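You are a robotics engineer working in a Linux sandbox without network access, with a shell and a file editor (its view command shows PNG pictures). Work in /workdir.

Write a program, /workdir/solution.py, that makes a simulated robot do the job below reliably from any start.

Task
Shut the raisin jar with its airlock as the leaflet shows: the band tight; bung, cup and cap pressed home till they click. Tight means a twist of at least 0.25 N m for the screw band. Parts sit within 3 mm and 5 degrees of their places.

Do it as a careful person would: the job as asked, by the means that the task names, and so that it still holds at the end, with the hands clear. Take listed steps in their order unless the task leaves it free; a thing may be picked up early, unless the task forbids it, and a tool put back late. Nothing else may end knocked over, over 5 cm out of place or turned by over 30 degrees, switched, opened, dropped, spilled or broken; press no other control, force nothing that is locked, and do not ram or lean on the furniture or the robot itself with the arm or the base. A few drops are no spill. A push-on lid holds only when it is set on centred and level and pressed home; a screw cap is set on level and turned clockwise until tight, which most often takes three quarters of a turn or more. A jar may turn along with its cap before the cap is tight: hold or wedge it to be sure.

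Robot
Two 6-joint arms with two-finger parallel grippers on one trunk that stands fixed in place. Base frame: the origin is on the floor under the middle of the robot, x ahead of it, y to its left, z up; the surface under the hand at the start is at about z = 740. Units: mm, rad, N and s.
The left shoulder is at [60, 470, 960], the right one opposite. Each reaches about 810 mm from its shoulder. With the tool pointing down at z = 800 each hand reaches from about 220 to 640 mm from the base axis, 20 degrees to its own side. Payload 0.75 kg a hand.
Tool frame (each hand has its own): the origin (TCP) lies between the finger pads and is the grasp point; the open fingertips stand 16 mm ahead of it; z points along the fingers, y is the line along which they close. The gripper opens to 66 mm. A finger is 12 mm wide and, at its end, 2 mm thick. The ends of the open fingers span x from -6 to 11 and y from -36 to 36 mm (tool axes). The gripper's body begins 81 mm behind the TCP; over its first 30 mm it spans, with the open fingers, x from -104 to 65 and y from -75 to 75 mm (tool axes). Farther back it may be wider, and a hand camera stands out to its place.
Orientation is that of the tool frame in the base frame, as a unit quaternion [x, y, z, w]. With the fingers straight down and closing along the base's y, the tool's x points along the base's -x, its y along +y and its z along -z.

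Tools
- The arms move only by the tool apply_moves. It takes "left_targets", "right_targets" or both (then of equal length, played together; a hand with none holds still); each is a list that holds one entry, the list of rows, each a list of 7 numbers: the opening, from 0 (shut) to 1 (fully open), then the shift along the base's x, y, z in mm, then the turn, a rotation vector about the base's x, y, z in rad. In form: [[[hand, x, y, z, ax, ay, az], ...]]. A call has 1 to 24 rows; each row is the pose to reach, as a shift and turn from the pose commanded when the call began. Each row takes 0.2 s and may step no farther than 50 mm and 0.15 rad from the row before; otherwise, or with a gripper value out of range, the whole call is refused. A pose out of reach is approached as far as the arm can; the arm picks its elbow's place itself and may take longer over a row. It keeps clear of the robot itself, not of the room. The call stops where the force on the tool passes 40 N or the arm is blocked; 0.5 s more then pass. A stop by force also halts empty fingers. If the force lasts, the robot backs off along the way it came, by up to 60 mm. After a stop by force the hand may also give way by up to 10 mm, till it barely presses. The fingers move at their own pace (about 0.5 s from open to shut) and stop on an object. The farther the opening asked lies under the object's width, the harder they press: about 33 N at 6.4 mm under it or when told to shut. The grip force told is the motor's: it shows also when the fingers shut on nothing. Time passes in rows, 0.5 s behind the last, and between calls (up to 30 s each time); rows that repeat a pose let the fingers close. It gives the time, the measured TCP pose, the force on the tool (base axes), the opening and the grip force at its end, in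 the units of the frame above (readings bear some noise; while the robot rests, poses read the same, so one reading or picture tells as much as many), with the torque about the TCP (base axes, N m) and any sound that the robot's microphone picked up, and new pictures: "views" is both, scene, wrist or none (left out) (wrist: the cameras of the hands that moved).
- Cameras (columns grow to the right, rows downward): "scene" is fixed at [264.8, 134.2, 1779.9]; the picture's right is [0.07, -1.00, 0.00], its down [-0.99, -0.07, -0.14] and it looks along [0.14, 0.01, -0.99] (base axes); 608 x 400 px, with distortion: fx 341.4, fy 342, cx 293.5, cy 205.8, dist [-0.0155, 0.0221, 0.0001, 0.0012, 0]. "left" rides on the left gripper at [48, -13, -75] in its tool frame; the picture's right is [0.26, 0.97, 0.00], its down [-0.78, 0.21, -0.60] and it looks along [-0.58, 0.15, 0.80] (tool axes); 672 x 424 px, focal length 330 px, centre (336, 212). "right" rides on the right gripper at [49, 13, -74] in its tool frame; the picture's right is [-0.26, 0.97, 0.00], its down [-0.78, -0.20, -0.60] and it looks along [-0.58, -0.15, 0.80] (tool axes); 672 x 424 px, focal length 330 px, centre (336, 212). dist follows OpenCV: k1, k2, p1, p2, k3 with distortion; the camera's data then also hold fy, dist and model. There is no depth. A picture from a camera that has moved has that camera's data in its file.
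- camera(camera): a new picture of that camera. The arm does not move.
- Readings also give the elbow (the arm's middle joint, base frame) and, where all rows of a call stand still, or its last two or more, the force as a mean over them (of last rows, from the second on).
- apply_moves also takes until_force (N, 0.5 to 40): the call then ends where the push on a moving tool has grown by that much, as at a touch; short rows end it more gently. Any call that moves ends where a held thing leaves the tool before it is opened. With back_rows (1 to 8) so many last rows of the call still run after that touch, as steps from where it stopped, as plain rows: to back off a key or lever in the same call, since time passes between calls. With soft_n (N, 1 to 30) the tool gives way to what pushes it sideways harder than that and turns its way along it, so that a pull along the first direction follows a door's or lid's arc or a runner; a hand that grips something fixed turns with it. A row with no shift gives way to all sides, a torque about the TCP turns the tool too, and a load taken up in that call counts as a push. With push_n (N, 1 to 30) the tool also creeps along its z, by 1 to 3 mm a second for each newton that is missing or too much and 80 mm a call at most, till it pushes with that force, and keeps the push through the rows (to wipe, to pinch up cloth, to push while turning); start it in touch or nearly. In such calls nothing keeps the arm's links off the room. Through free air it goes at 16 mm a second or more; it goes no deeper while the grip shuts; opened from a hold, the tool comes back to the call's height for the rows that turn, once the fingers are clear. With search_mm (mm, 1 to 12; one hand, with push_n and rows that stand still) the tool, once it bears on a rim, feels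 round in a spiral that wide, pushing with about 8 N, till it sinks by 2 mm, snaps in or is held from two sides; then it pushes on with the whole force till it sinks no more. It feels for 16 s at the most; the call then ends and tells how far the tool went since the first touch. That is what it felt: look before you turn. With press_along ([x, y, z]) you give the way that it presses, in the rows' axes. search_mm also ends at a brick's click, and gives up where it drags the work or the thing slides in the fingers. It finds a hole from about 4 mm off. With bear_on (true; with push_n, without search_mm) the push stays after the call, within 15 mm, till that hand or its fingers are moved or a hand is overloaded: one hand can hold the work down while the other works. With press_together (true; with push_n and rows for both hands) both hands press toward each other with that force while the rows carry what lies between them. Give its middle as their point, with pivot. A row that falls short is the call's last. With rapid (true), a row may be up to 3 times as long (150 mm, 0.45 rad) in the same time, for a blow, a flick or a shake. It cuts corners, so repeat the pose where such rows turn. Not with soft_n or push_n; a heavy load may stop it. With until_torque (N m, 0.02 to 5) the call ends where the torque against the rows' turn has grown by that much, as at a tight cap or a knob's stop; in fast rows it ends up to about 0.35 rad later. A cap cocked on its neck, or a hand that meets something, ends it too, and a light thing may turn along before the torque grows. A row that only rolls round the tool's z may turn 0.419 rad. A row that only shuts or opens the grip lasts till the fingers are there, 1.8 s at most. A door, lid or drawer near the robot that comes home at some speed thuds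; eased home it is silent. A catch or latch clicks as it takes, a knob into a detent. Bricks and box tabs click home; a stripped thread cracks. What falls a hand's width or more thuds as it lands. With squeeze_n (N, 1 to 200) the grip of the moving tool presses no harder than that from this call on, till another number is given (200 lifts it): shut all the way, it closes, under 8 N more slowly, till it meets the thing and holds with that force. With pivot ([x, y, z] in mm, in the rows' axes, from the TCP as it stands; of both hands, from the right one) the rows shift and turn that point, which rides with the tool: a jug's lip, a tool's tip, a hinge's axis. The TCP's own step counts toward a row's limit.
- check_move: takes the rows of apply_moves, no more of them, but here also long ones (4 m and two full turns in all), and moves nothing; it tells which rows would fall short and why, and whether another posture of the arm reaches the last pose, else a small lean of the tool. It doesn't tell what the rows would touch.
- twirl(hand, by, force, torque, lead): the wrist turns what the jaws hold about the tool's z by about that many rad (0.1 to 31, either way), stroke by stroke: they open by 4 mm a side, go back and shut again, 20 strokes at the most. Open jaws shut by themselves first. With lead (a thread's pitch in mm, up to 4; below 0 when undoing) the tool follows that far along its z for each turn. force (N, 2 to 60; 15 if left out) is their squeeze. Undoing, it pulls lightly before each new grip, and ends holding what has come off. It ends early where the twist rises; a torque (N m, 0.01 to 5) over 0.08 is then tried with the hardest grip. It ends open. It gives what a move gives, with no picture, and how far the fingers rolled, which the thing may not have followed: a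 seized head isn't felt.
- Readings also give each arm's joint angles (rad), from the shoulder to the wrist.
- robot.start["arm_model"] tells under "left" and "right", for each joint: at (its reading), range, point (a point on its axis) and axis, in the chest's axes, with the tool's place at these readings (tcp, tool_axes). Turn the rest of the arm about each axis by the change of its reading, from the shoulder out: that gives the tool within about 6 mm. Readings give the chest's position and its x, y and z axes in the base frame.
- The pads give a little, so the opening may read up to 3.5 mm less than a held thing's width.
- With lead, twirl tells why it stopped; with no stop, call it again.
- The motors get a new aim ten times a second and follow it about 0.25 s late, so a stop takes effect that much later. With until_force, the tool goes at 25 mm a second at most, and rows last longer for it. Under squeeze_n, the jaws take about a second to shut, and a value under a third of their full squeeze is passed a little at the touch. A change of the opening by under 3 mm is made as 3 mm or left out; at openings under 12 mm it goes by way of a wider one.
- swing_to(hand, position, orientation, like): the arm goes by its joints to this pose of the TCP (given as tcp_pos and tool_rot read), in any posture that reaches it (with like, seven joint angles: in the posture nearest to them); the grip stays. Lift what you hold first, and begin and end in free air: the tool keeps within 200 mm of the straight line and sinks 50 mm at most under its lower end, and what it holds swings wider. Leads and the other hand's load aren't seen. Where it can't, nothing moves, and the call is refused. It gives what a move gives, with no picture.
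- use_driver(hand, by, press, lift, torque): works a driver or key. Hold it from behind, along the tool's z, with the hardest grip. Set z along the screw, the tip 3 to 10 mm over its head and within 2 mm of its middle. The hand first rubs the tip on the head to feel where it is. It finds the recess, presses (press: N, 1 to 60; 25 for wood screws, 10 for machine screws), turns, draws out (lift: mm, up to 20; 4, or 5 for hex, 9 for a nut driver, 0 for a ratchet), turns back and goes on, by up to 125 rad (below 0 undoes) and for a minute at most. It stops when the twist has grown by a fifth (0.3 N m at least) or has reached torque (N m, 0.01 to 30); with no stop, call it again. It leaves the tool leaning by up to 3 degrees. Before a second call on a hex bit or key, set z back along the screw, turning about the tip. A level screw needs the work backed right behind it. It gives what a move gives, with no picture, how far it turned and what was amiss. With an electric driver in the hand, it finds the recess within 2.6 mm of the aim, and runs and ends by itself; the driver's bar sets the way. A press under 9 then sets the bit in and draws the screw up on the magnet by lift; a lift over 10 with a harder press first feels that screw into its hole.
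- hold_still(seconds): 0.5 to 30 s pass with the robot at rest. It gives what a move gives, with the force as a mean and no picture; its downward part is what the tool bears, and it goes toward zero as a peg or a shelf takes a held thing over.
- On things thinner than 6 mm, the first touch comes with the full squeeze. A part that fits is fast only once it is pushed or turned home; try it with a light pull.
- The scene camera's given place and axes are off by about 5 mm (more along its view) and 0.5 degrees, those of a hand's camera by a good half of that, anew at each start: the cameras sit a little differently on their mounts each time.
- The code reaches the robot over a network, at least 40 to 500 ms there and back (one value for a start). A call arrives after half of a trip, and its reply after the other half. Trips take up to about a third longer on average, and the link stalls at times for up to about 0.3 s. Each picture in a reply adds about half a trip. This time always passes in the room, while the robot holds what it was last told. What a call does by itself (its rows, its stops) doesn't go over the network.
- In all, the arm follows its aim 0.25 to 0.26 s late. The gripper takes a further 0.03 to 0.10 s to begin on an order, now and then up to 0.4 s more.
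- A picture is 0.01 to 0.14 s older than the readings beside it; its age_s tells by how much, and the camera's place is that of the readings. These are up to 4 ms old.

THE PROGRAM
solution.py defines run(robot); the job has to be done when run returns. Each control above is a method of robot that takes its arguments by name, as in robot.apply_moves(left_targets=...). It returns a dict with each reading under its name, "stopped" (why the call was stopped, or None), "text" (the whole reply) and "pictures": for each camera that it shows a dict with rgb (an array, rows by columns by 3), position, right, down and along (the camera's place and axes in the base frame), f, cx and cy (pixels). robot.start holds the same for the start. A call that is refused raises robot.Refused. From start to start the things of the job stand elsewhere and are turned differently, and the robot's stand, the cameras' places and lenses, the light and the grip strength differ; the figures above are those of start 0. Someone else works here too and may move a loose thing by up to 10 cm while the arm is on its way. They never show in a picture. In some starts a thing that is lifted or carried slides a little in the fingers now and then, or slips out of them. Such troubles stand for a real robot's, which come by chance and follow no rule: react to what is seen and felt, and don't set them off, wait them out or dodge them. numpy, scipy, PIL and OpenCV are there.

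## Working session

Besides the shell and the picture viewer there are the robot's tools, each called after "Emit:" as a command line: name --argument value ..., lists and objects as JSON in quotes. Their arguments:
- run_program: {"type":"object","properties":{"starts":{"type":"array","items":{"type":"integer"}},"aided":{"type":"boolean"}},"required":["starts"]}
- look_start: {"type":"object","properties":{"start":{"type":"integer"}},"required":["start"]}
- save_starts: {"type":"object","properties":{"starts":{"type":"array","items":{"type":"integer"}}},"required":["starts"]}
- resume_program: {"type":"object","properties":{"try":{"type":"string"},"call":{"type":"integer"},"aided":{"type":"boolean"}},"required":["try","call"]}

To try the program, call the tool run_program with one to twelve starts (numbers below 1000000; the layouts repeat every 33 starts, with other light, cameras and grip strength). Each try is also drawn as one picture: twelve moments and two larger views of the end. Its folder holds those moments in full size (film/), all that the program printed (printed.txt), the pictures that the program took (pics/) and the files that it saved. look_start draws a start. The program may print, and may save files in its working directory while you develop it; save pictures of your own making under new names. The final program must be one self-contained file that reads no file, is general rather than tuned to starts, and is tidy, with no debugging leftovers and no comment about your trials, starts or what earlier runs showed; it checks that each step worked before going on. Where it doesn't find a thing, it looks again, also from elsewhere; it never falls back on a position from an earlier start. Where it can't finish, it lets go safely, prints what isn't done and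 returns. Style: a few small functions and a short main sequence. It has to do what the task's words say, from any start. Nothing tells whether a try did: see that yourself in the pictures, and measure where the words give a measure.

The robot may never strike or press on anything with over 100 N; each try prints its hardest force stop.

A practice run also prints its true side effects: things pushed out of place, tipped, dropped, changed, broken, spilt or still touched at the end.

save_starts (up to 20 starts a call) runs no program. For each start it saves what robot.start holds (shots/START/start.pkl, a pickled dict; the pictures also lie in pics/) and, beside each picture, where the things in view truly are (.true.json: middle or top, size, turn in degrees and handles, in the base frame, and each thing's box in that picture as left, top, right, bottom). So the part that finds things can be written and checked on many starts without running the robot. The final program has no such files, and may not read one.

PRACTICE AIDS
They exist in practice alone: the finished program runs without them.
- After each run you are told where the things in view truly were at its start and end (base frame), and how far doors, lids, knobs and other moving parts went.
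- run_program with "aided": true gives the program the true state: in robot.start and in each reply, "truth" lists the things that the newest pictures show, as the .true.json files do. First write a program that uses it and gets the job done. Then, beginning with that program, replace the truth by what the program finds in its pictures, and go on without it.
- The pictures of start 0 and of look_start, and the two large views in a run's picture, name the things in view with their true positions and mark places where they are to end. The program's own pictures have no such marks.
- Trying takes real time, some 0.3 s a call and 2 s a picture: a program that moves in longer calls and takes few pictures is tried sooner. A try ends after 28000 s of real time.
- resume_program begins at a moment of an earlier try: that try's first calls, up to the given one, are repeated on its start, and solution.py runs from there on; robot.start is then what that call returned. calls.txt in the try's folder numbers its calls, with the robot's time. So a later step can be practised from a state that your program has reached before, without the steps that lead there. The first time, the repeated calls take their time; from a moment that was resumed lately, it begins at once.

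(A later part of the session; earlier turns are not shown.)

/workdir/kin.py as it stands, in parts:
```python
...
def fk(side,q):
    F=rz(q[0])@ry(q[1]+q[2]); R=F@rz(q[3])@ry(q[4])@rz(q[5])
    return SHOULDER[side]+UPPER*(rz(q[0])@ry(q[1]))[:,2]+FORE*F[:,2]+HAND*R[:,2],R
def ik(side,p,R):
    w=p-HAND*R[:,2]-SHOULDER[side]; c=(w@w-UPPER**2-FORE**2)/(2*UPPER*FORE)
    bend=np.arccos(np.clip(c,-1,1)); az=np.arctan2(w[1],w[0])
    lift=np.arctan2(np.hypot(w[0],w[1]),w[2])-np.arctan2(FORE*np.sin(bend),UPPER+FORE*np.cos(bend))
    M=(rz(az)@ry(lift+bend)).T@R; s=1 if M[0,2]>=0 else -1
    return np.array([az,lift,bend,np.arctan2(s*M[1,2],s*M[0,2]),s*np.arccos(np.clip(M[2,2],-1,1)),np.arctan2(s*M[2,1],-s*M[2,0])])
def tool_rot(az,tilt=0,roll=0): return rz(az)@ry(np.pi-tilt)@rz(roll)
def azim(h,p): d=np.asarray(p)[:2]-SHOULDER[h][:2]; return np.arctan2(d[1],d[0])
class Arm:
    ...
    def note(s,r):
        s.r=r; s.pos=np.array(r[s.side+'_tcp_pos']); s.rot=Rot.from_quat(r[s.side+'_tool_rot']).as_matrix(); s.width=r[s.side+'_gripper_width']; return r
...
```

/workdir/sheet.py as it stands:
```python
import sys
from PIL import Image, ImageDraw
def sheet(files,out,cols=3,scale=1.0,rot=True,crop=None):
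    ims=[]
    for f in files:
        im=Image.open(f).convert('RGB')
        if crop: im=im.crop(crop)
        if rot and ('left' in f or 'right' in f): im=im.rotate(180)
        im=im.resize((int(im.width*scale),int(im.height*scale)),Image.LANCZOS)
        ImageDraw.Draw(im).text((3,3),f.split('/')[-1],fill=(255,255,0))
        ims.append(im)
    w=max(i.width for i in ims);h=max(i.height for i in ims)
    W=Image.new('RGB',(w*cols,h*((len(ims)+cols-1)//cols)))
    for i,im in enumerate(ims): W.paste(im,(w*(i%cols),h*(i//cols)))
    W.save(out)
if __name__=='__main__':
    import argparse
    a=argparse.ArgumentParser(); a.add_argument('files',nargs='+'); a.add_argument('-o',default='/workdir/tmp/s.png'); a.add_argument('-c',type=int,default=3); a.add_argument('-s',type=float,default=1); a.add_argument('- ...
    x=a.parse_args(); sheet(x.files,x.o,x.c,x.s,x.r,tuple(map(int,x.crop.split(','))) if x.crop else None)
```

Emit:
run_program --starts '[3,5,6,10,17,20,26,32]' --aided true

```text
start 3: the program ran to its end; ended at 97 s after 59 calls; force stops 0; side effects: none; picture: runs/007_start3/film.png
truly, at the start (base frame, mm): raisin jar middle [404.0, -46.0, 799.0], turned 1.0 degrees; stoneware weight middle [355.0, 179.0, 752.0], turned 122.0 degrees; jar seal middle [431.0, 90.0, 745.0], turned 4.0 degrees; lid disc middle [341.0, 95.0, 750.0], turned -16.0 degrees; airlock bell middle [318.0, -72.0, 755.0], turned -106.0 degrees; screw band middle [321.0, -152.0, 750.0], turned 81.0 degrees; bored bung middle [303.0, 12.0, 749.0], turned 176.0 degrees; airlock cup middle [501.0, -195.0, 756.0], turned -54.0 degrees; vent cap middle [552.0, 19.0, 746.0], turned -99.0 degrees; airlock block middle [490.0, -120.0, 750.0], turned -90.0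 degrees; dried starter pack middle [285.0, 325.0, 748.0], turned -4.0 degrees; salt pack middle [395.0, 325.0, 748.0], turned 5.0 degrees; malt tin middle [495.0, 330.0, 748.0], turned -90.0 degrees; leaflet middle [717.0, 22.0, 873.0], turned -93.0 degrees
truly, at the end (base frame, mm): raisin jar middle [404.0, -46.0, 799.0], turned 1.0 degrees; stoneware weight middle [355.0, 179.0, 752.0], turned 122.0 degrees; jar seal middle [431.0, 90.0, 745.0], turned 4.0 degrees; lid disc middle [341.0, 95.0, 750.0], turned -16.0 degrees; airlock bell middle [318.0, -72.0, 755.0], turned -106.0 degrees; screw band middle [321.0, -152.0, 750.0], turned 81.0 degrees; bored bung middle [303.0, 12.0, 749.0], turned 176.0 degrees; airlock cup middle [501.0, -195.0, 756.0], turned -54.0 degrees; vent cap middle [552.0, 19.0, 746.0], turned -99.0 degrees; leaflet middle [717.0, 22.0, 873.0], turned -93.0 degrees; airlock block middle [490.0, -120.0, 750.0], turned -90.0 degrees; mill deck middle [440.0, -543.0, 758.0], turned -90.0 degrees; salt pack middle [395.0, 325.0, 748.0], turned 5.0 degrees; notched side panel middle [564.0, -552.0, 783.0], turned -90.0 degrees; plain back panel middle [600.0, -552.0, 783.0], turned -90.0 degrees; panel rack middle [600.0, -552.0, 750.0], turned -90.0 degrees
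truly, parts that move: brown mailer right front ear turns from 90 (shut) to 0 (open) degrees: -0 at the start, -0 to -0 on the way, -0 at the end; brown mailer front wall turns from 90 (shut) to 0 (open) degrees: 0 at the start, 0 to 0 on the way, 0 at the end; brown mailer right outer wall turns from 90 (shut) to 0 (open) degrees: -0 at the start, -0 to -0 on the way, -0 at the end; brown mailer right wall top turns from 90 (shut) to 0 (open) degrees: -0 at the start, -0 to -0 on the way, -0 at the end; brown mailer right inner wall turns from 90 (shut) to 0 (open) degrees: -0 at the start, -0 to -0 on the way, -0 at the end
left weight 0 [1.3 2.8 1.6] | [ 1.  -1.5  1.6] | [ 1.  -1.6  1.3] | [-0.6  2.1 -3.2] [0.2 0.3 0.2]
left seal 0 [1.  0.  0.3] | [-0.1  0.6  0.5] [ 0.1 -0.  -0. ]
left disc 0 [ 2.1  2.2 -1.4] | [-1.3  0.   0.3] | [-1.5  1.3  0.8] | [ 0.7 -1.1 -0.5] [-0.2 -0.2 -0.1]
left cap 0.4 [ 5.2 -5.3 12.8] | [-1.7  2.4 -3.4] | [ 1.4 -0.5 -1.1] | [-0.1  0.6 -2.4] [ 0.2  0.3 -0.1]
right cup 0 [-0.1  2.1  1.1] | [2.1 0.6 2.5] | [ 0.   0.3 -1.5] | [-1.3 -1.1 -0.6] [-0.2 -0.2  0. ]
stopped stopped in row 4 (right hand): the arm was blocked (hand on the other arm); the commanded pose is now the measured one
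stopped stopped in row 4 (right hand): the arm was blocked (hand on the other arm); the commanded pose is now the measured one
right jar 0 [-45.7  37.7 -10.4] | [-43.1  33.3  -9.2] | [-42.6  36.2 -12.6] | [-42.5  32.3  -6.3] [-0.8  1.2  6.1]
stopped stopped in row 5 (right hand): the arm was blocked (hand on the other arm); the commanded pose is now the measured one
stopped stopped in row 7 (right hand): the arm was blocked (hand on the other arm); the commanded pose is now the measured one
stopped stopped in row 6 (right hand): the arm was blocked (hand on the other arm); the commanded pose is now the measured one
stopped stopped in row 6 (right hand): the arm was blocked (hand on the other arm); the commanded pose is now the measured one
stopped stopped in row 6 (right hand): the arm was blocked (hand on the other arm); the commanded pose is now the measured one
right jar 0 [-63.4  66.2   2.8] | [-66.1  65.3  -3. ] | [-65.8  64.6  -2. ] | [-60.6  59.4  -4.6] [1.2 1.4 9.1]
   descent [  4.4   0.7 -13.4] [-0.1, 0.4, 3.1]
right jar 0.25 [ -2.3  -0.3 -11.9] | [-0.   0.7 -3.5] | [-0.4 -0.5  0.6] | [1.  1.6 4.8] [ 0.2 -0.2 -0.2]
right jar 0.45 [ -4.7   1.8 -10.9] | [ 0.2 -0.7 -2.7] | [0.7 1.1 1.2] | [-2.   0.6 -0.5] [ 0.3  0.1 -0.4]

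start 5: the program ran to its end; ended at 124 s after 64 calls; force stops 0; side effects: none; picture: runs/007_start5/film.png
truly, at the start (base frame, mm): raisin jar middle [520.0, -1.0, 799.0], turned -25.0 degrees; stoneware weight middle [303.0, 13.0, 752.0], turned -163.0 degrees; jar seal middle [416.0, -37.0, 745.0], turned 164.0 degrees; lid disc middle [607.0, 128.0, 750.0], turned -77.0 degrees; airlock bell middle [358.0, -267.0, 755.0], turned 19.0 degrees; screw band middle [364.0, -149.0, 750.0], turned -142.0 degrees; bored bung middle [289.0, -152.0, 749.0], turned 156.0 degrees; airlock cup middle [621.0, -160.0, 756.0], turned 87.0 degrees; vent cap middle [478.0, 106.0, 746.0], turned -93.0 degrees; dried starter pack middle [335.0, 225.0, 748.0], turned -4.0 degrees; salt pack middle [445.0, 225.0, 748.0], turned 5.0 degrees; brown mailer right inner wall middle [401.0, 329.0, 741.0], turned to -0.0 degrees (shut 90.0, open 0.0); airlock block middle [540.0, -220.0, 750.0], turned -90.0 degrees; brown mailer right wall top middle [401.0, 362.0, 741.0], turned to -0.0 degrees (shut 90.0, open 0.0)
truly, at the end (base frame, mm): raisin jar middle [520.0, -1.0, 799.0], turned -25.0 degrees; stoneware weight middle [303.0, 13.0, 752.0], turned -163.0 degrees; jar seal middle [416.0, -37.0, 745.0], turned 164.0 degrees; lid disc middle [607.0, 128.0, 750.0], turned -77.0 degrees; airlock bell middle [358.0, -267.0, 755.0], turned 19.0 degrees; screw band middle [441.0, -204.0, 750.0], turned -142.0 degrees; bored bung middle [289.0, -152.0, 749.0], turned 156.0 degrees; airlock cup middle [621.0, -160.0, 756.0], turned 87.0 degrees; vent cap middle [478.0, 106.0, 746.0], turned -93.0 degrees; brown mailer front wall middle [319.0, 520.0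, 741.0], turned to 0.0 degrees (shut 90.0, open 0.0); brown mailer left front ear middle [320.0, 633.0, 741.0], turned to -0.0 degrees (shut 90.0, open 0.0); brown mailer middle [401.0, 520.0, 741.0], turned -90.0 degrees; brown mailer left outer wall middle [401.0, 644.0, 741.0], turned to -0.0 degrees (shut 90.0, open 0.0); brown mailer left wall top middle [401.0, 678.0, 741.0], turned to -0.0 degrees (shut 90.0, open 0.0); brown mailer right front ear middle [320.0, 408.0, 741.0], turned to -0.0 degrees (shut 90.0, open 0.0); brown mailer left inner wall middle [401.0, 711.0, 741.0], turned to -0.0 degrees (shut 90.0, open 0.0)
truly, parts that move: brown mailer right inner wall turns from 90 (shut) to 0 (open) degrees: -0 at the start, -0 to -0 on the way, -0 at the end; brown mailer right wall top turns from 90 (shut) to 0 (open) degrees: -0 at the start, -0 to -0 on the way, -0 at the end; brown mailer front wall turns from 90 (shut) to 0 (open) degrees: 0 at the start, 0 to 0 on the way, 0 at the end; brown mailer left front ear turns from 90 (shut) to 0 (open) degrees: -0 at the start, -0 to -0 on the way, -0 at the end; brown mailer left outer wall turns from 90 (shut) to 0 (open) degrees: -0 at the start, -0 to -0 on the way, -0 at the end; brown mailer right front ear turns from 90 (shut) to 0 (open) degrees: -0 at the start, -0 to -0 on the way, -0 at the end; brown mailer left wall top turns from 90 (shut) to 0 (open) degrees: -0 at the start, -0 to -0 on the way, -0 at the end; brown mailer left inner wall turns from 90 (shut) to 0 (open) degrees: -0 at the start, -0 to -0 on the way, -0 at the end
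left weight 0 [5.6 2.8 1. ] | [-0.6  0.3  0. ] [0.  0.3 0.3]
left disc 0.35 [3.9 2.4 5.3] | [0.6 0.1 1.8] | [ 1.3 -0.6  1.5] | [-1.6  1.6 -5.2] [0.4 0.2 0.1]
right band 0 [-0.6 -1.7 -1.3] | [ 0.8  0.2 -0.7] | [0.1 1.5 1.2] | [-0.4  0.4 -0.4] [-0.1 -0.  -0.1]
right bung 0 [-1.7  1.3 -0.1] | [1.6 1.3 0.7] | [-0.8 -0.1 -1.7] | [ 0.4  0.9 -0.2] [-0.1  0.1 -0.2]
right bell 0 [-1.4  1.8 -0.5] | [ 0.2  0.5 -0.7] | [-0.2  0.3  0.2] [ 0.2 -0.2  0.1]
right cup 0.3 [-3.   3.8  0.5] | [-1.8  1.9 -1.3] | [ 0.6 -1.7  1.3] | [2.3 1.1 5.7] [ 0.3 -0.5  0.1]
right jar 0.4 [-8.   6.6  2.3] | [ 3.4 -5.  -3.7] | [-1.   2.7  7.9] | [1.1 0.9 5.8] [ 0.5 -0.2 -0.1]
right jar 0.4 [-4.5  1.7  1.5] | [2.1 0.4 5.3] | [-2.6  0.  -7.6] | [ 2.1  1.4 10.2] [ 0.5 -0.5 -0.1]
   descent [ -0.6   0.8 -21.1] [7.5, 6.6, 0.4]
right jar 0.4 [-1.9 -0.3  1.1] | [ 0.8 -0.   6.1] | [-1.2  0.6 -8.2] | [ 0.4  0.3 -2.5] [-0.2 -0.1 -0.2]
right jar 0.45 [ -3.1   2.  -10.8] | [-0.8  0.9 -8.8] | [ 0.1 -0.4  0.8] | [1.1 0.9 6.7] [ 0.2 -0.4 -0.2]

start 6: the program ran to its end; ended at 72 s after 48 calls; force stops 0; side effects: none; picture: runs/007_start6/film.png
truly, at the start (base frame, mm): raisin jar middle [486.0, 119.0, 799.0], turned -158.0 degrees; stoneware weight middle [404.0, 302.0, 752.0], turned 63.0 degrees; jar seal middle [485.0, 244.0, 745.0], turned -38.0 degrees; lid disc middle [601.0, 131.0, 750.0], turned -8.0 degrees; airlock bell middle [341.0, -88.0, 755.0], turned 160.0 degrees; screw band middle [423.0, -131.0, 750.0], turned 96.0 degrees; bored bung middle [414.0, 200.0, 749.0], turned -176.0 degrees; airlock cup middle [561.0, 17.0, 756.0], turned -28.0 degrees; vent cap middle [340.0, 58.0, 746.0], turned 57.0 degrees; dried starter pack middle [385.0, 375.0, 748.0], turned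 -4.0 degrees; airlock block middle [590.0, -70.0, 750.0], turned -90.0 degrees; salt pack middle [495.0, 375.0, 748.0], turned 5.0 degrees
truly, at the end (base frame, mm): raisin jar middle [415.0, 118.0, 799.0], turned -154.0 degrees; stoneware weight middle [404.0, 302.0, 752.0], turned 63.0 degrees; jar seal middle [485.0, 244.0, 745.0], turned -38.0 degrees; lid disc middle [601.0, 131.0, 750.0], turned -8.0 degrees; airlock bell middle [341.0, -88.0, 755.0], turned 160.0 degrees; screw band middle [423.0, -131.0, 750.0], turned 96.0 degrees; bored bung middle [414.0, 200.0, 749.0], turned -176.0 degrees; airlock cup middle [561.0, 17.0, 756.0], turned -28.0 degrees; vent cap middle [340.0, 58.0, 746.0], turned 57.0 degrees; brown mailer right front ear middle [370.0, 558.0, 741.0], turned to -0.0 degrees (shut 90.0, open 0.0); brown mailer right outer wall middle [451.0, 546.0, 741.0], turned to -0.0 degrees (shut 90.0, open 0.0); brown mailer right wall top middle [451.0, 512.0, 741.0], turned to -0.0 degrees (shut 90.0, open 0.0); brown mailer right inner wall middle [451.0, 479.0, 741.0], turned to -0.0 degrees (shut 90.0, open 0.0); dried starter pack middle [385.0, 375.0, 748.0], turned -4.0 degrees; brown mailer middle [451.0, 670.0, 741.0], turned -90.0 degrees; brown mailer right back ear middle [532.0, 558.0, 741.0], turned to 0.0 degrees (shut 90.0, open 0.0)
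truly, parts that move: brown mailer right front ear turns from 90 (shut) to 0 (open) degrees: -0 at the start, -0 to -0 on the way, -0 at the end; brown mailer front wall turns from 90 (shut) to 0 (open) degrees: 0 at the start, 0 to 0 on the way, 0 at the end; brown mailer right outer wall turns from 90 (shut) to 0 (open) degrees: -0 at the start, -0 to -0 on the way, -0 at the end; brown mailer right wall top turns from 90 (shut) to 0 (open) degrees: -0 at the start, -0 to -0 on the way, -0 at the end; brown mailer right inner wall turns from 90 (shut) to 0 (open) degrees: -0 at the start, -0 to -0 on the way, -0 at the end; brown mailer right back ear turns from 90 (shut) to 0 (open) degrees: 0 at the start, 0 to 0 on the way, 0 at the end
left weight 0 [0.5 4.3 0. ] | [ 0.5  0.4 -0.3] [0.1 0.1 0.2]
left cap 0 [2.8 1.1 0.4] | [-0.4 -0.1  0.1] [0.1 0.1 0.1]
left jar 0 [ 0.4  5.9 -3.8] | [ 0.1 -1.6  3.6] | [1.  2.7 2. ] | [ 0.5 -2.1  5.5] [-0.3 -0.2  0.4]
left jar 0 [ 0.1  4.  -3.7] | [ 0.2 -0.5  1.6] | [-0.2  0.5 -4.6] | [-0.7  0.3 -4. ] [0.3 0.3 0.1]
   descent [ -0.1   0.5 -23.1] [0.6, -1.2, 2.0]
left jar 0.25 [ -1.3   1.3 -11.9] | [-1.   0.6 -5.4] | [ 1.2 -0.6  2. ] | [ 0.1 -0.4  0.5] [ 0.1  0.1 -0. ]
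left jar 0.45 [  2.3   4.  -10.7] | [-0.4  0.7 -2.7] | [ 0.2 -0.7  0. ] [-0.1  0.2  0.2]
right band 0 [-1.2  1.5  1.4] | [-0.4  0.3 -0.5] [ 0.  -0.   0.2]
right bell 0 [-1.4  1.   0.6] | [-0.7  0.2  0.7] | [ 0.3 -0.3  0.9] | [0.6 1.2 0.7] [-0.1 -0.1  0.1]

start 10: the program ran to its end; ended at 90 s after 57 calls; force stops 0; side effects: none; picture: runs/007_start10/film.png
truly, at the start (base frame, mm): raisin jar middle [395.0, -172.0, 799.0], turned 60.0 degrees; stoneware weight middle [288.0, -137.0, 752.0], turned -28.0 degrees; jar seal middle [479.0, -4.0, 745.0], turned 12.0 degrees; lid disc middle [297.0, 12.0, 750.0], turned 105.0 degrees; airlock bell middle [529.0, 111.0, 755.0], turned 22.0 degrees; screw band middle [344.0, -292.0, 750.0], turned -49.0 degrees; bored bung middle [423.0, -75.0, 749.0], turned 83.0 degrees; airlock cup middle [461.0, -295.0, 756.0], turned -77.0 degrees; vent cap middle [623.0, -83.0, 746.0], turned 78.0 degrees; dried starter pack middle [335.0, 175.0, 748.0], turned -4.0 degrees; salt pack middle [445.0, 175.0, 748.0], turned 5.0 degrees; airlock block middle [540.0, -270.0, 750.0], turned -90.0 degrees; brown mailer right inner wall middle [401.0, 279.0, 741.0], turned to -0.0 degrees (shut 90.0, open 0.0); brown mailer right wall top middle [401.0, 312.0, 741.0], turned to -0.0 degrees (shut 90.0, open 0.0); malt tin middle [545.0, 180.0, 748.0], turned -90.0 degrees; brown mailer right outer wall middle [401.0, 346.0, 741.0], turned to -0.0 degrees (shut 90.0, open 0.0)
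truly, at the end (base frame, mm): raisin jar middle [395.0, -172.0, 799.0], turned 60.0 degrees; stoneware weight middle [288.0, -137.0, 752.0], turned -28.0 degrees; jar seal middle [479.0, -4.0, 745.0], turned 12.0 degrees; lid disc middle [297.0, 12.0, 750.0], turned 105.0 degrees; airlock bell middle [529.0, 111.0, 755.0], turned 22.0 degrees; screw band middle [344.0, -292.0, 750.0], turned -49.0 degrees; bored bung middle [423.0, -75.0, 749.0], turned 83.0 degrees; airlock cup middle [461.0, -295.0, 756.0], turned -77.0 degrees; vent cap middle [623.0, -83.0, 746.0], turned 78.0 degrees; brown mailer left front ear middle [320.0, 582.0, 741.0], turned to -0.0 degrees (shut 90.0, open 0.0); brown mailer front wall middle [319.0, 470.0, 741.0], turned to 0.0 degrees (shut 90.0, open 0.0); brown mailer left outer wall middle [401.0, 594.0, 741.0], turned to -0.0 degrees (shut 90.0, open 0.0); brown mailer left wall top middle [401.0, 628.0, 741.0], turned to -0.0 degrees (shut 90.0, open 0.0); brown mailer middle [401.0, 470.0, 741.0], turned -90.0 degrees; brown mailer left inner wall middle [401.0, 661.0, 741.0], turned to -0.0 degrees (shut 90.0, open 0.0); brown mailer left back ear middle [482.0, 582.0, 741.0], turned to 0.0 degrees (shut 90.0, open 0.0)
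truly, parts that move: brown mailer right inner wall turns from 90 (shut) to 0 (open) degrees: -0 at the start, -0 to -0 on the way, -0 at the end; brown mailer right wall top turns from 90 (shut) to 0 (open) degrees: -0 at the start, -0 to -0 on the way, -0 at the end; brown mailer right outer wall turns from 90 (shut) to 0 (open) degrees: -0 at the start, -0 to -0 on the way, -0 at the end; brown mailer left front ear turns from 90 (shut) to 0 (open) degrees: -0 at the start, -0 to -0 on the way, -0 at the end; brown mailer front wall turns from 90 (shut) to 0 (open) degrees: 0 at the start, 0 to 0 on the way, 0 at the end; brown mailer left outer wall turns from 90 (shut) to 0 (open) degrees: -0 at the start, -0 to -0 on the way, -0 at the end; brown mailer left wall top turns from 90 (shut) to 0 (open) degrees: -0 at the start, -0 to -0 on the way, -0 at the end; brown mailer left inner wall turns from 90 (shut) to 0 (open) degrees: -0 at the start, -0 to -0 on the way, -0 at the end
left disc 0 [4.  1.9 0.6] | [1.  0.4 1.6] | [-1.7 -0.5 -1.9] | [1.5 0.7 0. ] [0.1 0.2 0.1]
left bell 0.1 [5.4 0.5 7.9] | [-1.6  1.8 -4.5] | [ 1.5 -0.8  3. ] | [-0.4 -1.5 -0.3] [-0.  -0.   0.3]
right seal 0.25 [-0.5  1.5  0.3] | [-1.7 -0.1 -0.9] | [-0.6 -0.7 -1.1] | [2.1 0.1 2.9] [ 0.5 -0.3 -0.2]
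right cap 0.5 [1.8 1.9 6.4] | [-0.5  1.1  4.2] | [-0.4 -1.2  0.2] | [0.5 0.8 1.5] [ 0.2 -0.3 -0.1]
right cup 0 [-1.4  1.4  1.2] | [1.5 1.1 1.9] | [-0.9 -0.1 -2.8] | [ 0.5 -0.3 -0.4] [ 0.1  0.2 -0.2]
right jar 0 [-5.  -0.3 -4.9] | [-0.8 -0.5 -1. ] | [0.3 0.6 0.6] | [0.8 1.6 1.3] [ 0.  -0.  -0.1]
right jar 0 [ -4.4  -4.1 -14.7] | [ 0.5 -0.3  0.2] [0.2 0.1 0.1]
   descent [ -0.6  -0.6 -24. ] [1.9, 1.3, 2.6]
right jar 0.25 [ -1.8  -1.2 -10.3] | [-0.3 -0.1  0.4] [-0.   0.4 -0.2]
right jar 0.45 [-4.7  2.7 -7.6] | [ 0.  -1.5 -0.2] | [ 1.   1.5 -0.5] | [ 0.5 -0.6 -0.6] [-0.   0.   0.2]

start 17: the program ran to its end; ended at 114 s after 74 calls; force stops 0; side effects: none; picture: runs/007_start17/film.png
truly, at the start (base frame, mm): raisin jar middle [510.0, 123.0, 799.0], turned -22.0 degrees; stoneware weight middle [522.0, -131.0, 752.0], turned -39.0 degrees; jar seal middle [344.0, -152.0, 745.0], turned 86.0 degrees; lid disc middle [450.0, -32.0, 750.0], turned 133.0 degrees; airlock bell middle [457.0, -147.0, 755.0], turned -6.0 degrees; screw band middle [363.0, -72.0, 750.0], turned 91.0 degrees; bored bung middle [356.0, 14.0, 749.0], turned 21.0 degrees; airlock cup middle [338.0, -212.0, 756.0], turned -14.0 degrees; vent cap middle [368.0, 116.0, 746.0], turned 116.0 degrees; salt pack middle [395.0, 225.0, 748.0], turned 5.0 degrees; dried starter pack middle [285.0, 225.0, 748.0], turned -4.0 degrees; malt tin middle [495.0, 230.0, 748.0], turned -90.0 degrees; brown mailer right inner wall middle [351.0, 329.0, 741.0], turned to -0.0 degrees (shut 90.0, open 0.0); brown mailer right wall top middle [351.0, 362.0, 741.0], turned to -0.0 degrees (shut 90.0, open 0.0); brown mailer right outer wall middle [351.0, 396.0, 741.0], turned to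 -0.0 degrees (shut 90.0, open 0.0); brown mailer right back ear middle [432.0, 408.0, 741.0], turned to 0.0 degrees (shut 90.0, open 0.0)
truly, at the end (base frame, mm): raisin jar middle [440.0, 105.0, 799.0], turned -30.0 degrees; stoneware weight middle [522.0, -131.0, 752.0], turned -39.0 degrees; jar seal middle [344.0, -152.0, 745.0], turned 86.0 degrees; lid disc middle [450.0, -32.0, 750.0], turned 133.0 degrees; airlock bell middle [457.0, -147.0, 755.0], turned -6.0 degrees; screw band middle [363.0, -72.0, 750.0], turned 91.0 degrees; bored bung middle [356.0, 14.0, 749.0], turned 21.0 degrees; airlock cup middle [338.0, -212.0, 756.0], turned -14.0 degrees; vent cap middle [368.0, 116.0, 746.0], turned 116.0 degrees; mill deck middle [440.0, -643.0, 758.0], turned -90.0 degrees; notched side panel middle [564.0, -652.0, 783.0], turned -90.0 degrees; plain back panel middle [600.0, -652.0, 783.0], turned -90.0 degrees; panel rack middle [600.0, -652.0, 750.0], turned -90.0 degrees; notched side panel middle [636.0, -652.0, 783.0], turned -90.0 degrees; dried starter pack middle [285.0, 225.0, 748.0], turned -4.0 degrees
truly, parts that move: brown mailer right inner wall turns from 90 (shut) to 0 (open) degrees: -0 at the start, -0 to -0 on the way, -0 at the end; brown mailer right wall top turns from 90 (shut) to 0 (open) degrees: -0 at the start, -0 to -0 on the way, -0 at the end; brown mailer right outer wall turns from 90 (shut) to 0 (open) degrees: -0 at the start, -0 to -0 on the way, -0 at the end; brown mailer right back ear turns from 90 (shut) to 0 (open) degrees: 0 at the start, 0 to 0 on the way, 0 at the end; brown mailer front wall turns from 90 (shut) to 0 (open) degrees: 0 at the start, 0 to 0 on the way, 0 at the end; brown mailer left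 outer wall turns from 90 (shut) to 0 (open) degrees: -0 at the start, -0 to -0 on the way, -0 at the end; brown mailer back wall turns from 90 (shut) to 0 (open) degrees: -0 at the start, -0 to -0 on the way, -0 at the end; brown mailer left back ear turns from 90 (shut) to 0 (open) degrees: 0 at the start, 0 to 0 on the way, 0 at the end
left bung 0 [4.  2.1 1.2] | [-0.5  0.6  0.3] | [1.4 0.1 1.9] | [ 0.5 -0.6  1.3] [-0.3  0.   0.4]
left cap 0 [1.9 1.1 1. ] | [-0.8  0.2 -0.1] | [1.1 0.  0.9] | [ 0.1 -0.5  1. ] [-0.  -0.1  0.1]
left jar 0 [0.8 3.2 2.4] | [-0.1  0.7 -1.7] | [ 0.  -0.8  1.7] | [ 1.1 -0.4  0. ] [-0.2 -0.3  0.1]
left jar 0 [ 0.9  2.5 11.9] | [0.7 0.5 0.7] | [-1.1 -0.7 -1.2] | [ 1.4 -0.8 -1.2] [-0.4 -0.2 -0. ]
   descent [  1.   -0.6 -23.6] [13.1, -9.9, 0.9]
left jar 0.25 [ -2.2   2.3 -17.2] | [ 0.6 -0.4 -3.3] | [0.  0.2 0.7] [ 0.   0.  -0.1]
left jar 0.45 [  2.5   5.8 -12.5] | [ 0.  -0.6 -1.8] | [-0.1  0.7 -0.6] | [ 0.7 -0.5  1.7] [-0.2  0.  -0.2]
right weight 0 [-0.3  1.1  1.4] | [-0.1  0.8  1.5] | [ 0.6 -0.2  2.8] | [1.1 1.  2. ] [0.2 0.1 0.2]
right seal 0 [-0.7  0.6 -0.3] | [-0.1  0.8 -0.4] | [ 0.8  1.  -0.3] | [-0.3 -1.3 -1.2] [-0.1 -0.  -0.1]
right disc 0.1 [-1.4  0.7  0.4] | [0.2 0.3 2.7] | [0.5 0.5 1.4] | [-0.3 -0.5 -0.7] [-0.1  0.  -0. ]
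right band 0 [-0.8  0.8  1.1] | [ 0.6 -0.5  1. ] | [0.  0.2 1. ] | [0.6 0.6 0.7] [ 0.2 -0.1  0.2]
right bell 0 [-1.7  2.4  0.3] | [-0.7  0.2 -0.2] [-0.1 -0.3 -0. ]
right cup 0 [-0.8  0.4 -0.2] | [-0.2  0.1 -0.1] [-0.1  0.1 -0.1]

start 20: the program ran to its end; ended at 121 s after 70 calls; force stops 0; side effects: none; picture: runs/007_start20/film.png
truly, at the start (base frame, mm): raisin jar middle [372.0, 38.0, 799.0], turned -40.0 degrees; stoneware weight middle [345.0, 147.0, 752.0], turned 76.0 degrees; jar seal middle [362.0, -104.0, 745.0], turned 19.0 degrees; lid disc middle [524.0, 90.0, 750.0], turned -152.0 degrees; airlock bell middle [371.0, -189.0, 755.0], turned 156.0 degrees; screw band middle [461.0, -174.0, 750.0], turned -84.0 degrees; bored bung middle [461.0, 212.0, 749.0], turned 3.0 degrees; airlock cup middle [488.0, -73.0, 756.0], turned -1.0 degrees; vent cap middle [304.0, -179.0, 746.0], turned 16.0 degrees; dried starter pack middle [335.0, 275.0, 748.0], turned -4.0 degrees; salt pack middle [445.0, 275.0, 748.0], turned 5.0 degrees; airlock block middle [540.0, -170.0, 750.0], turned -90.0 degrees; malt tin middle [545.0, 280.0, 748.0], turned -90.0 degrees; brown mailer right inner wall middle [401.0, 379.0, 741.0], turned to -0.0 degrees (shut 90.0, open 0.0); brown mailer right wall top middle [401.0, 412.0, 741.0], turned to -0.0 degrees (shut 90.0, open 0.0)
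truly, at the end (base frame, mm): raisin jar middle [372.0, 38.0, 799.0], turned -40.0 degrees; stoneware weight middle [345.0, 147.0, 752.0], turned 76.0 degrees; jar seal middle [362.0, -104.0, 745.0], turned 19.0 degrees; lid disc middle [524.0, 90.0, 750.0], turned -152.0 degrees; airlock bell middle [371.0, -189.0, 755.0], turned 156.0 degrees; screw band middle [461.0, -174.0, 750.0], turned -84.0 degrees; bored bung middle [461.0, 212.0, 749.0], turned 3.0 degrees; airlock cup middle [488.0, -73.0, 756.0], turned -1.0 degrees; vent cap middle [304.0, -179.0, 746.0], turned 16.0 degrees; airlock block middle [540.0, -170.0, 750.0], turned -90.0 degrees; brown mailer front wall middle [319.0, 570.0, 741.0], turned to 0.0 degrees (shut 90.0, open 0.0); leaflet middle [759.0, 29.0, 873.0], turned -84.0 degrees; brown mailer middle [401.0, 570.0, 741.0], turned -90.0 degrees; brown mailer right front ear middle [320.0, 458.0, 741.0], turned to -0.0 degrees (shut 90.0, open 0.0); brown mailer right outer wall middle [401.0, 446.0, 741.0], turned to -0.0 degrees (shut 90.0, open 0.0); brown mailer left outer wall middle [401.0, 694.0, 741.0], turned to -0.0 degrees (shut 90.0, open 0.0)
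truly, parts that move: brown mailer right inner wall turns from 90 (shut) to 0 (open) degrees: -0 at the start, -0 to -0 on the way, -0 at the end; brown mailer right wall top turns from 90 (shut) to 0 (open) degrees: -0 at the start, -0 to -0 on the way, -0 at the end; brown mailer front wall turns from 90 (shut) to 0 (open) degrees: 0 at the start, 0 to 0 on the way, 0 at the end; brown mailer right front ear turns from 90 (shut) to 0 (open) degrees: -0 at the start, -0 to -0 on the way, -0 at the end; brown mailer right outer wall turns from 90 (shut) to 0 (open) degrees: -0 at the start, -0 to -0 on the way, -0 at the end; brown mailer left outer wall turns from 90 (shut) to 0 (open) degrees: -0 at the start, -0 to -0 on the way, -0 at the end; brown mailer back wall turns from 90 (shut) to 0 (open) degrees: -0 at the start, -0 to -0 on the way, -0 at the end; brown mailer right back ear turns from 90 (shut) to 0 (open) degrees: 0 at the start, 0 to 0 on the way, 0 at the end
left disc 0.15 [3.9 3.6 0.7] | [-0.7  0.1  0.8] | [2.2 0.3 3.9] | [ 1.6 -3.7  0.3] [-0.7 -0.2 -0.2]
left bung 0 [-1.3  2.7 -0.1] | [-1.3  0.5  0.1] | [ 0.9 -0.2  0.7] | [0.1 0.9 0.1] [ 0.   0.1 -0. ]
left jar 0 [-1.3  4.  -4.7] | [ 0.3 -1.1  1.9] | [0.  0.2 0.4] [ 0.1 -0.1  0.2]
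left jar 0 [ -1.5   4.1 -13.8] | [ 0.9 -0.5 -3.4] | [0.3 0.1 1. ] | [-0.1  0.2  0.1] [-0.  -0.1 -0.3]
   descent [  0.2   0.5 -23.9] [0.9, -0.8, 3.3]
left jar 0.25 [ -0.7   1.1 -12.3] | [-0.1  0.5 -4.2] | [-0.3  0.5  0.7] | [ 0.1 -0.8  0.7] [-0.2 -0.2 -0.1]
left jar 0.45 [  2.7   3.8 -10.1] | [ 0.   0.3 -1.7] | [-0.5  0.3  1.6] | [ 0.7  0.1 -1.2] [-0.2 -0.1  0.1]
right seal 0 [-2.9  1.4  1.7] | [ 0.5 -0.1  2.8] | [ 0.3 -0.5 -3. ] | [-0.7 -0.6  0. ] [-0.2  0.2 -0.1]
right band 0 [-0.9  1.7  0.5] | [-1.3 -0.9 -0.2] | [0.  0.8 1.8] | [-0.7  0.5  0.6] [-0.2 -0.4  0.2]
right bell 0 [-1.9  3.4  0.7] | [-0.8  0.8  0. ] | [1.4 0.6 0.3] | [-0.2  0.3 -0.5] [-0.   0.1  0. ]
right cap 0 [-0.5  1.6  1.1] | [ 0.1  0.  -0.2] [-0.1 -0.   0.4]
right cup 0.05 [-1.1  2.1 -0.3] | [-0.5  0.7  1.1] | [2.  0.2 3.6] | [-2.5 -0.  -2.3] [-0.3  0.2 -0.2]

start 26: the program ran to its end; ended at 96 s after 62 calls; force stops 0; side effects: none; picture: runs/007_start26/film.png
truly, at the start (base frame, mm): raisin jar middle [513.0, 140.0, 799.0], turned 93.0 degrees; stoneware weight middle [318.0, 183.0, 752.0], turned 69.0 degrees; jar seal middle [370.0, 4.0, 745.0], turned 80.0 degrees; lid disc middle [343.0, 286.0, 750.0], turned 93.0 degrees; airlock bell middle [563.0, -12.0, 755.0], turned -27.0 degrees; screw band middle [514.0, 247.0, 750.0], turned 105.0 degrees; bored bung middle [274.0, -31.0, 749.0], turned -28.0 degrees; airlock cup middle [633.0, 25.0, 756.0], turned -143.0 degrees; vent cap middle [312.0, -108.0, 746.0], turned 95.0 degrees; dried starter pack middle [335.0, 375.0, 748.0], turned -4.0 degrees; salt pack middle [445.0, 375.0, 748.0], turned 5.0 degrees; malt tin middle [545.0, 380.0, 748.0], turned -90.0 degrees; airlock block middle [540.0,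 -70.0, 750.0], turned -90.0 degrees; brown mailer right inner wall middle [401.0, 479.0, 741.0], turned to -0.0 degrees (shut 90.0, open 0.0); brown mailer right wall top middle [401.0, 512.0, 741.0], turned to -0.0 degrees (shut 90.0, open 0.0); brown mailer right outer wall middle [401.0, 546.0, 741.0], turned to -0.0 degrees (shut 90.0, open 0.0)
truly, at the end (base frame, mm): raisin jar middle [513.0, 140.0, 799.0], turned 93.0 degrees; stoneware weight middle [318.0, 183.0, 752.0], turned 69.0 degrees; jar seal middle [370.0, 4.0, 745.0], turned 80.0 degrees; lid disc middle [343.0, 286.0, 750.0], turned 93.0 degrees; airlock bell middle [563.0, -12.0, 755.0], turned -27.0 degrees; screw band middle [514.0, 247.0, 750.0], turned 105.0 degrees; bored bung middle [274.0, -31.0, 749.0], turned -28.0 degrees; airlock cup middle [633.0, 25.0, 756.0], turned -143.0 degrees; vent cap middle [312.0, -108.0, 746.0], turned 95.0 degrees; brown mailer right front ear middle [320.0, 558.0, 741.0], turned to -0.0 degrees (shut 90.0, open 0.0); brown mailer right outer wall middle [401.0, 546.0, 741.0], turned to -0.0 degrees (shut 90.0, open 0.0); brown mailer front wall middle [319.0, 670.0, 741.0], turned to 0.0 degrees (shut 90.0, open 0.0); brown mailer right wall top middle [401.0, 512.0, 741.0], turned to -0.0 degrees (shut 90.0, open 0.0); brown mailer right inner wall middle [401.0, 479.0, 741.0], turned to -0.0 degrees (shut 90.0, open 0.0); brown mailer middle [401.0, 670.0, 741.0], turned -90.0 degrees; mill deck middle [490.0, -492.0, 758.0], turned -90.0 degrees
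truly, parts that move: brown mailer right inner wall turns from 90 (shut) to 0 (open) degrees: -0 at the start, -0 to -0 on the way, -0 at the end; brown mailer right wall top turns from 90 (shut) to 0 (open) degrees: -0 at the start, -0 to -0 on the way, -0 at the end; brown mailer right outer wall turns from 90 (shut) to 0 (open) degrees: -0 at the start, -0 to -0 on the way, -0 at the end; brown mailer right front ear turns from 90 (shut) to 0 (open) degrees: -0 at the start, -0 to -0 on the way, -0 at the end; brown mailer front wall turns from 90 (shut) to 0 (open) degrees: 0 at the start, 0 to 0 on the way, 0 at the end
left weight 0 [2.7 3.1 2.4] | [-0.6  0.1 -1. ] | [ 0.2  1.6 -1.2] | [ 0.5 -1.1  1.8] [ 0.2  0.1 -0.2]
left seal 0 [4.8 4.3 1.8] | [ 1.8 -0.7  4.1] | [0.2 0.6 0. ] [ 0.1 -0.2 -0.1]
left disc 0 [-0.7  2.2  1.8] | [ 1.1 -0.4  0.5] | [-0.3 -0.3 -0.1] [-0.4 -0.2 -0. ]
left jar 0 [ 1.   6.4 -2.9] | [-0.2  0.3 -1.2] | [0.6 0.1 1.9] | [-0.1  0.3 -1.7] [-0. -0.  0.]
left jar 0 [-1.6  2.4 -1.3] | [ 0.4 -1.4 -1.3] | [ 0.1  1.6 -7.2] | [0.9 0.7 0.1] [-0.2  0.2 -0.2]
   descent [  1.2   1.5 -26.3] [2.2, -2.4, 3.8]
left jar 0.25 [ -0.6  -0.1 -12.3] | [-0.3  0.1 -2.8] | [ 0.2 -0.4  0.6] [-0.2 -0.  -0.2]
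left jar 0.45 [  1.6   6.  -12.1] | [-0.4  0.3 -2.4] | [ 0.6 -0.1  0.1] [ 0.   0.1 -0.1]
right bung 0 [-1.4 -1.5  0. ] | [-0.9  1.1  2.5] | [-0.2 -0.3 -0.3] [ 0.3  0.  -0.3]
right bell 0.5 [-3.   2.2  0.4] | [0.9 0.  2.6] | [-0.6  0.6  1. ] | [0.7 1.7 3.7] [ 0.3 -0.   0.2]
right cap 0 [-3.2  2.5  2.3] | [1.  0.4 2.4] | [0.4 0.7 0.3] | [-0.3 -0.9 -2.1] [-0.1  0.1  0.1]

start 32: the program ran to its end; ended at 131 s after 66 calls; force stops 0; side effects: none; picture: runs/007_start32/film.png
truly, at the start (base frame, mm): raisin jar middle [464.0, 97.0, 799.0], turned 11.0 degrees; stoneware weight middle [555.0, 62.0, 752.0], turned -27.0 degrees; jar seal middle [361.0, -11.0, 745.0], turned -177.0 degrees; lid disc middle [408.0, 234.0, 750.0], turned -42.0 degrees; airlock bell middle [380.0, -118.0, 755.0], turned -31.0 degrees; screw band middle [297.0, 88.0, 750.0], turned -134.0 degrees; bored bung middle [309.0, -111.0, 749.0], turned 124.0 degrees; airlock cup middle [536.0, 297.0, 756.0], turned -30.0 degrees; vent cap middle [442.0, -106.0, 746.0], turned -15.0 degrees; dried starter pack middle [335.0, 375.0, 748.0], turned -4.0 degrees; airlock block middle [540.0, -70.0, 750.0], turned -90.0 degrees; salt pack middle [445.0, 375.0, 748.0], turned 5.0 degrees; malt tin middle [545.0, 380.0, 748.0], turned -90.0 degrees; brown mailer right inner wall middle [401.0, 479.0, 741.0], turned to -0.0 degrees (shut 90.0, open 0.0)
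truly, at the end (base frame, mm): raisin jar middle [464.0, 97.0, 799.0], turned 11.0 degrees; stoneware weight middle [555.0, 62.0, 752.0], turned -27.0 degrees; jar seal middle [361.0, -11.0, 745.0], turned -177.0 degrees; lid disc middle [408.0, 234.0, 750.0], turned -42.0 degrees; airlock bell middle [380.0, -118.0, 755.0], turned -31.0 degrees; screw band middle [297.0, 88.0, 750.0], turned -134.0 degrees; bored bung middle [309.0, -111.0, 749.0], turned 124.0 degrees; airlock cup middle [463.0, 310.0, 756.0], turned 66.0 degrees; vent cap middle [442.0, -106.0, 746.0], turned -15.0 degrees; brown mailer right front ear middle [320.0, 558.0, 741.0], turned to -0.0 degrees (shut 90.0, open 0.0); brown mailer right outer wall middle [401.0, 546.0, 741.0], turned to -0.0 degrees (shut 90.0, open 0.0); brown mailer front wall middle [319.0, 670.0, 741.0], turned to 0.0 degrees (shut 90.0, open 0.0); brown mailer right wall top middle [401.0, 512.0, 741.0], turned to -0.0 degrees (shut 90.0, open 0.0); brown mailer right inner wall middle [401.0, 479.0, 741.0], turned to -0.0 degrees (shut 90.0, open 0.0); brown mailer middle [401.0, 670.0, 741.0], turned -90.0 degrees; mill deck middle [490.0, -493.0, 758.0], turned -90.0 degrees
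truly, parts that move: brown mailer right inner wall turns from 90 (shut) to 0 (open) degrees: -0 at the start, -0 to -0 on the way, -0 at the end; brown mailer right front ear turns from 90 (shut) to 0 (open) degrees: -0 at the start, -0 to -0 on the way, -0 at the end; brown mailer right outer wall turns from 90 (shut) to 0 (open) degrees: -0 at the start, -0 to -0 on the way, -0 at the end; brown mailer front wall turns from 90 (shut) to 0 (open) degrees: 0 at the start, 0 to 0 on the way, 0 at the end; brown mailer right wall top turns from 90 (shut) to 0 (open) degrees: -0 at the start, -0 to -0 on the way, -0 at the end; brown mailer right back ear turns from 90 (shut) to 0 (open) degrees: 0 at the start, 0 to 0 on the way, 0 at the end
left disc 0 [2.  4.4 0.5] | [ 0.6 -0.7  1.2] | [-0.2  0.3 -0.4] [ 0.2  0.2 -0.1]
left band 0 [2.1 2.8 0.5] | [ 0.1 -0.3  0.6] [-0.1  0.1 -0. ]
left cup 0 [0.6 2.5 0.1] | [0.4 0.4 1.4] | [-0.3 -0.3 -0.2] [-0.4 -0.1 -0.2]
left jar 0 [ 0.   5.4 -5.5] | [-0.3 -0.6  1.9] | [0.2 0.1 0.9] | [0.1 0.9 0. ] [-0.  -0.  -0.2]
left jar 0 [ -1.2   3.8 -13.5] | [-1.  -0.7 -5.5] | [1.7 0.  2.4] | [-0.5  0.2  0.2] [-0.  -0.   0.1]
   descent [  0.6   0.1 -21.4] [1.1, -1.8, 3.5]
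left jar 0.25 [ -0.6   1.4 -11.4] | [-0.4  0.4 -4.1] | [ 0.  -0.2 -0.5] [-0.1  0.3  0.3]
left jar 0.45 [  2.8   5.2 -11. ] | [ 0.4  0.1 -3.7] | [-0.3  0.8  0.5] | [0.  0.  0.6] [-0.1 -0.2 -0.1]
right seal 0 [-1.4  0.8 -0.6] | [-0.1 -0.1  0.8] | [0.9 0.1 1.3] | [-0.1  0.4  0.5] [ 0.1 -0.1 -0.1]
right bung 0 [-3.3  2.3  0.2] | [ 1.5 -0.9  1.1] | [-0.2  0.9 -0.2] | [-0.5 -0.2  0.1] [-0.1  0.1 -0. ]
right bell 0 [-2.4  0.2  0.2] | [0.6 1.2 1.7] | [-0.8 -1.4 -1.1] | [1.7 0.6 0.8] [ 0.  -0.   0.3]
right cap 0 [-0.9  1.5 -0.2] | [-0.3  0.5 -0.4] [-0.4 -0.   0.2]
```

```bash
cd /workdir; python3 sheet.py -c 4 -s .6 runs/007_start3/film/{03,05,07,09}*.png; cat > ex5.py <<'EOF'
def run(robot):
    f=open('out.txt','w'); np.set_printoptions(linewidth=200,suppress=True)
    h='left'; a=Arm(robot,h)
    robot.swing_to(hand='right',position=[300,-560,1040],orientation=Rot.from_matrix(tool_rot(-.3,.3)).as_quat().tolist())
    for p,tilt in (([330,130,880],0),([440,100,900],0),([420,40,980],.3)):
        p=np.array(p,float); R=tool_rot(azim(h,p),tilt)
        r=a.note(robot.swing_to(hand=h,position=p.tolist(),orientation=Rot.from_matrix(R).as_quat().tolist()))
        q=ik(h,p,R); print('posture',q.round(2),file=f)
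        def play(qs):
            rows=[]
            for x in qs:
                pp,RR=fk(h,x); rows.append([*(pp-p),*Rot.from_matrix(RR@R.T).as_rotvec()])
            a.rows(rows); return ((ik(h,a.pos,a.rot)-q)*1000).round(1),(a.pos-p).round(1),a.r[h+'_force']
        for sg in (1,-1):
            back=np.array([.02,.03,.03,.03,.02,.02])*sg
            for n,hold in ((2,0),(6,0),(6,3),(18,0)):
                for rep in range(3):
                    print(sg,n,hold,*play([q-back]*3+[q-back*(1-i/n) for i in range(1,n+1)]+[q]*hold),file=f)
            print(' wait',*play([q]*20),file=f)
        for rep in range(3):
            amp=np.linspace(1,0,13)[:-1]*(-1)**(np.arange(12)+rep)
            print('dither',*play([q+np.array([.01,.02,.02,.02,.01,.01])*x for x in np.repeat(amp,2)][:-1]+[q]),file=f)
    f.close()
EOF
sed '/^if __name__/,$d' kin.py | cat - ex5.py > solution.py
```

```text
(no output)
```

View /workdir/tmp/s.png

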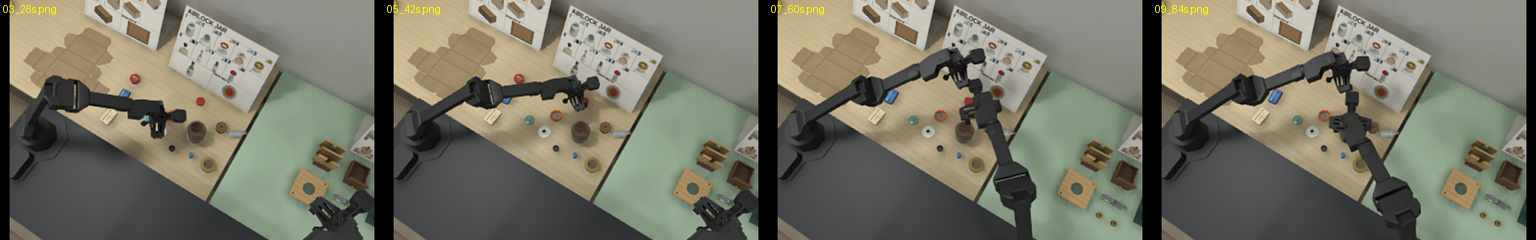

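Emit:
run_program --starts '[5]'

```text
start 5: the program ran to its end; ended at 329 s after 91 calls; force stops 0; side effects: none; picture: runs/008_start5/film.png
truly, at the start (base frame, mm): raisin jar middle [520.0, -1.0, 799.0], turned -25.0 degrees; stoneware weight middle [303.0, 13.0, 752.0], turned -163.0 degrees; jar seal middle [416.0, -37.0, 745.0], turned 164.0 degrees; lid disc middle [607.0, 128.0, 750.0], turned -77.0 degrees; airlock bell middle [358.0, -267.0, 755.0], turned 19.0 degrees; screw band middle [364.0, -149.0, 750.0], turned -142.0 degrees; bored bung middle [289.0, -152.0, 749.0], turned 156.0 degrees; airlock cup middle [621.0, -160.0, 756.0], turned 87.0 degrees; vent cap middle [478.0, 106.0, 746.0], turned -93.0 degrees; dried starter pack middle [335.0, 225.0, 748.0], turned -4.0 degrees; salt pack middle [445.0, 225.0, 748.0], turned 5.0 degrees; brown mailer right inner wall middle [401.0, 329.0, 741.0], turned to -0.0 degrees (shut 90.0, open 0.0); airlock block middle [540.0, -220.0, 750.0], turned -90.0 degrees; brown mailer right wall top middle [401.0, 362.0, 741.0], turned to -0.0 degrees (shut 90.0, open 0.0)
truly, at the end (base frame, mm): raisin jar middle [520.0, -1.0, 799.0], turned -25.0 degrees; stoneware weight middle [303.0, 13.0, 752.0], turned -163.0 degrees; jar seal middle [416.0, -37.0, 745.0], turned 164.0 degrees; lid disc middle [607.0, 128.0, 750.0], turned -77.0 degrees; airlock bell middle [358.0, -267.0, 755.0], turned 19.0 degrees; screw band middle [364.0, -149.0, 750.0], turned -142.0 degrees; bored bung middle [289.0, -152.0, 749.0], turned 156.0 degrees; airlock cup middle [621.0, -160.0, 756.0], turned 87.0 degrees; vent cap middle [478.0, 106.0, 746.0], turned -93.0 degrees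; salt pack middle [445.0, 225.0, 748.0], turned 5.0 degrees; dried starter pack middle [335.0, 225.0, 748.0], turned -4.0 degrees; malt tin middle [545.0, 230.0, 748.0], turned -90.0 degrees; mill deck middle [490.0, -642.0, 758.0], turned -90.0 degrees; airlock block middle [540.0, -220.0, 750.0], turned -90.0 degrees; brown mailer right inner wall middle [401.0, 329.0, 741.0], turned to -0.0 degrees (shut 90.0, open 0.0); brown mailer right wall top middle [401.0, 362.0, 741.0], turned to -0.0 degrees (shut 90.0, open 0.0)
truly, parts that move: brown mailer right inner wall turns from 90 (shut) to 0 (open) degrees: -0 at the start, -0 to -0 on the way, -0 at the end; brown mailer right wall top turns from 90 (shut) to 0 (open) degrees: -0 at the start, -0 to -0 on the way, -0 at the end; brown mailer right outer wall turns from 90 (shut) to 0 (open) degrees: -0 at the start, -0 to -0 on the way, -0 at the end; brown mailer right front ear turns from 90 (shut) to 0 (open) degrees: -0 at the start, -0 to -0 on the way, -0 at the end; brown mailer right back ear turns from 90 (shut) to 0 (open) degrees: 0 at the start, 0 to 0 on the way, 0 at the end
```

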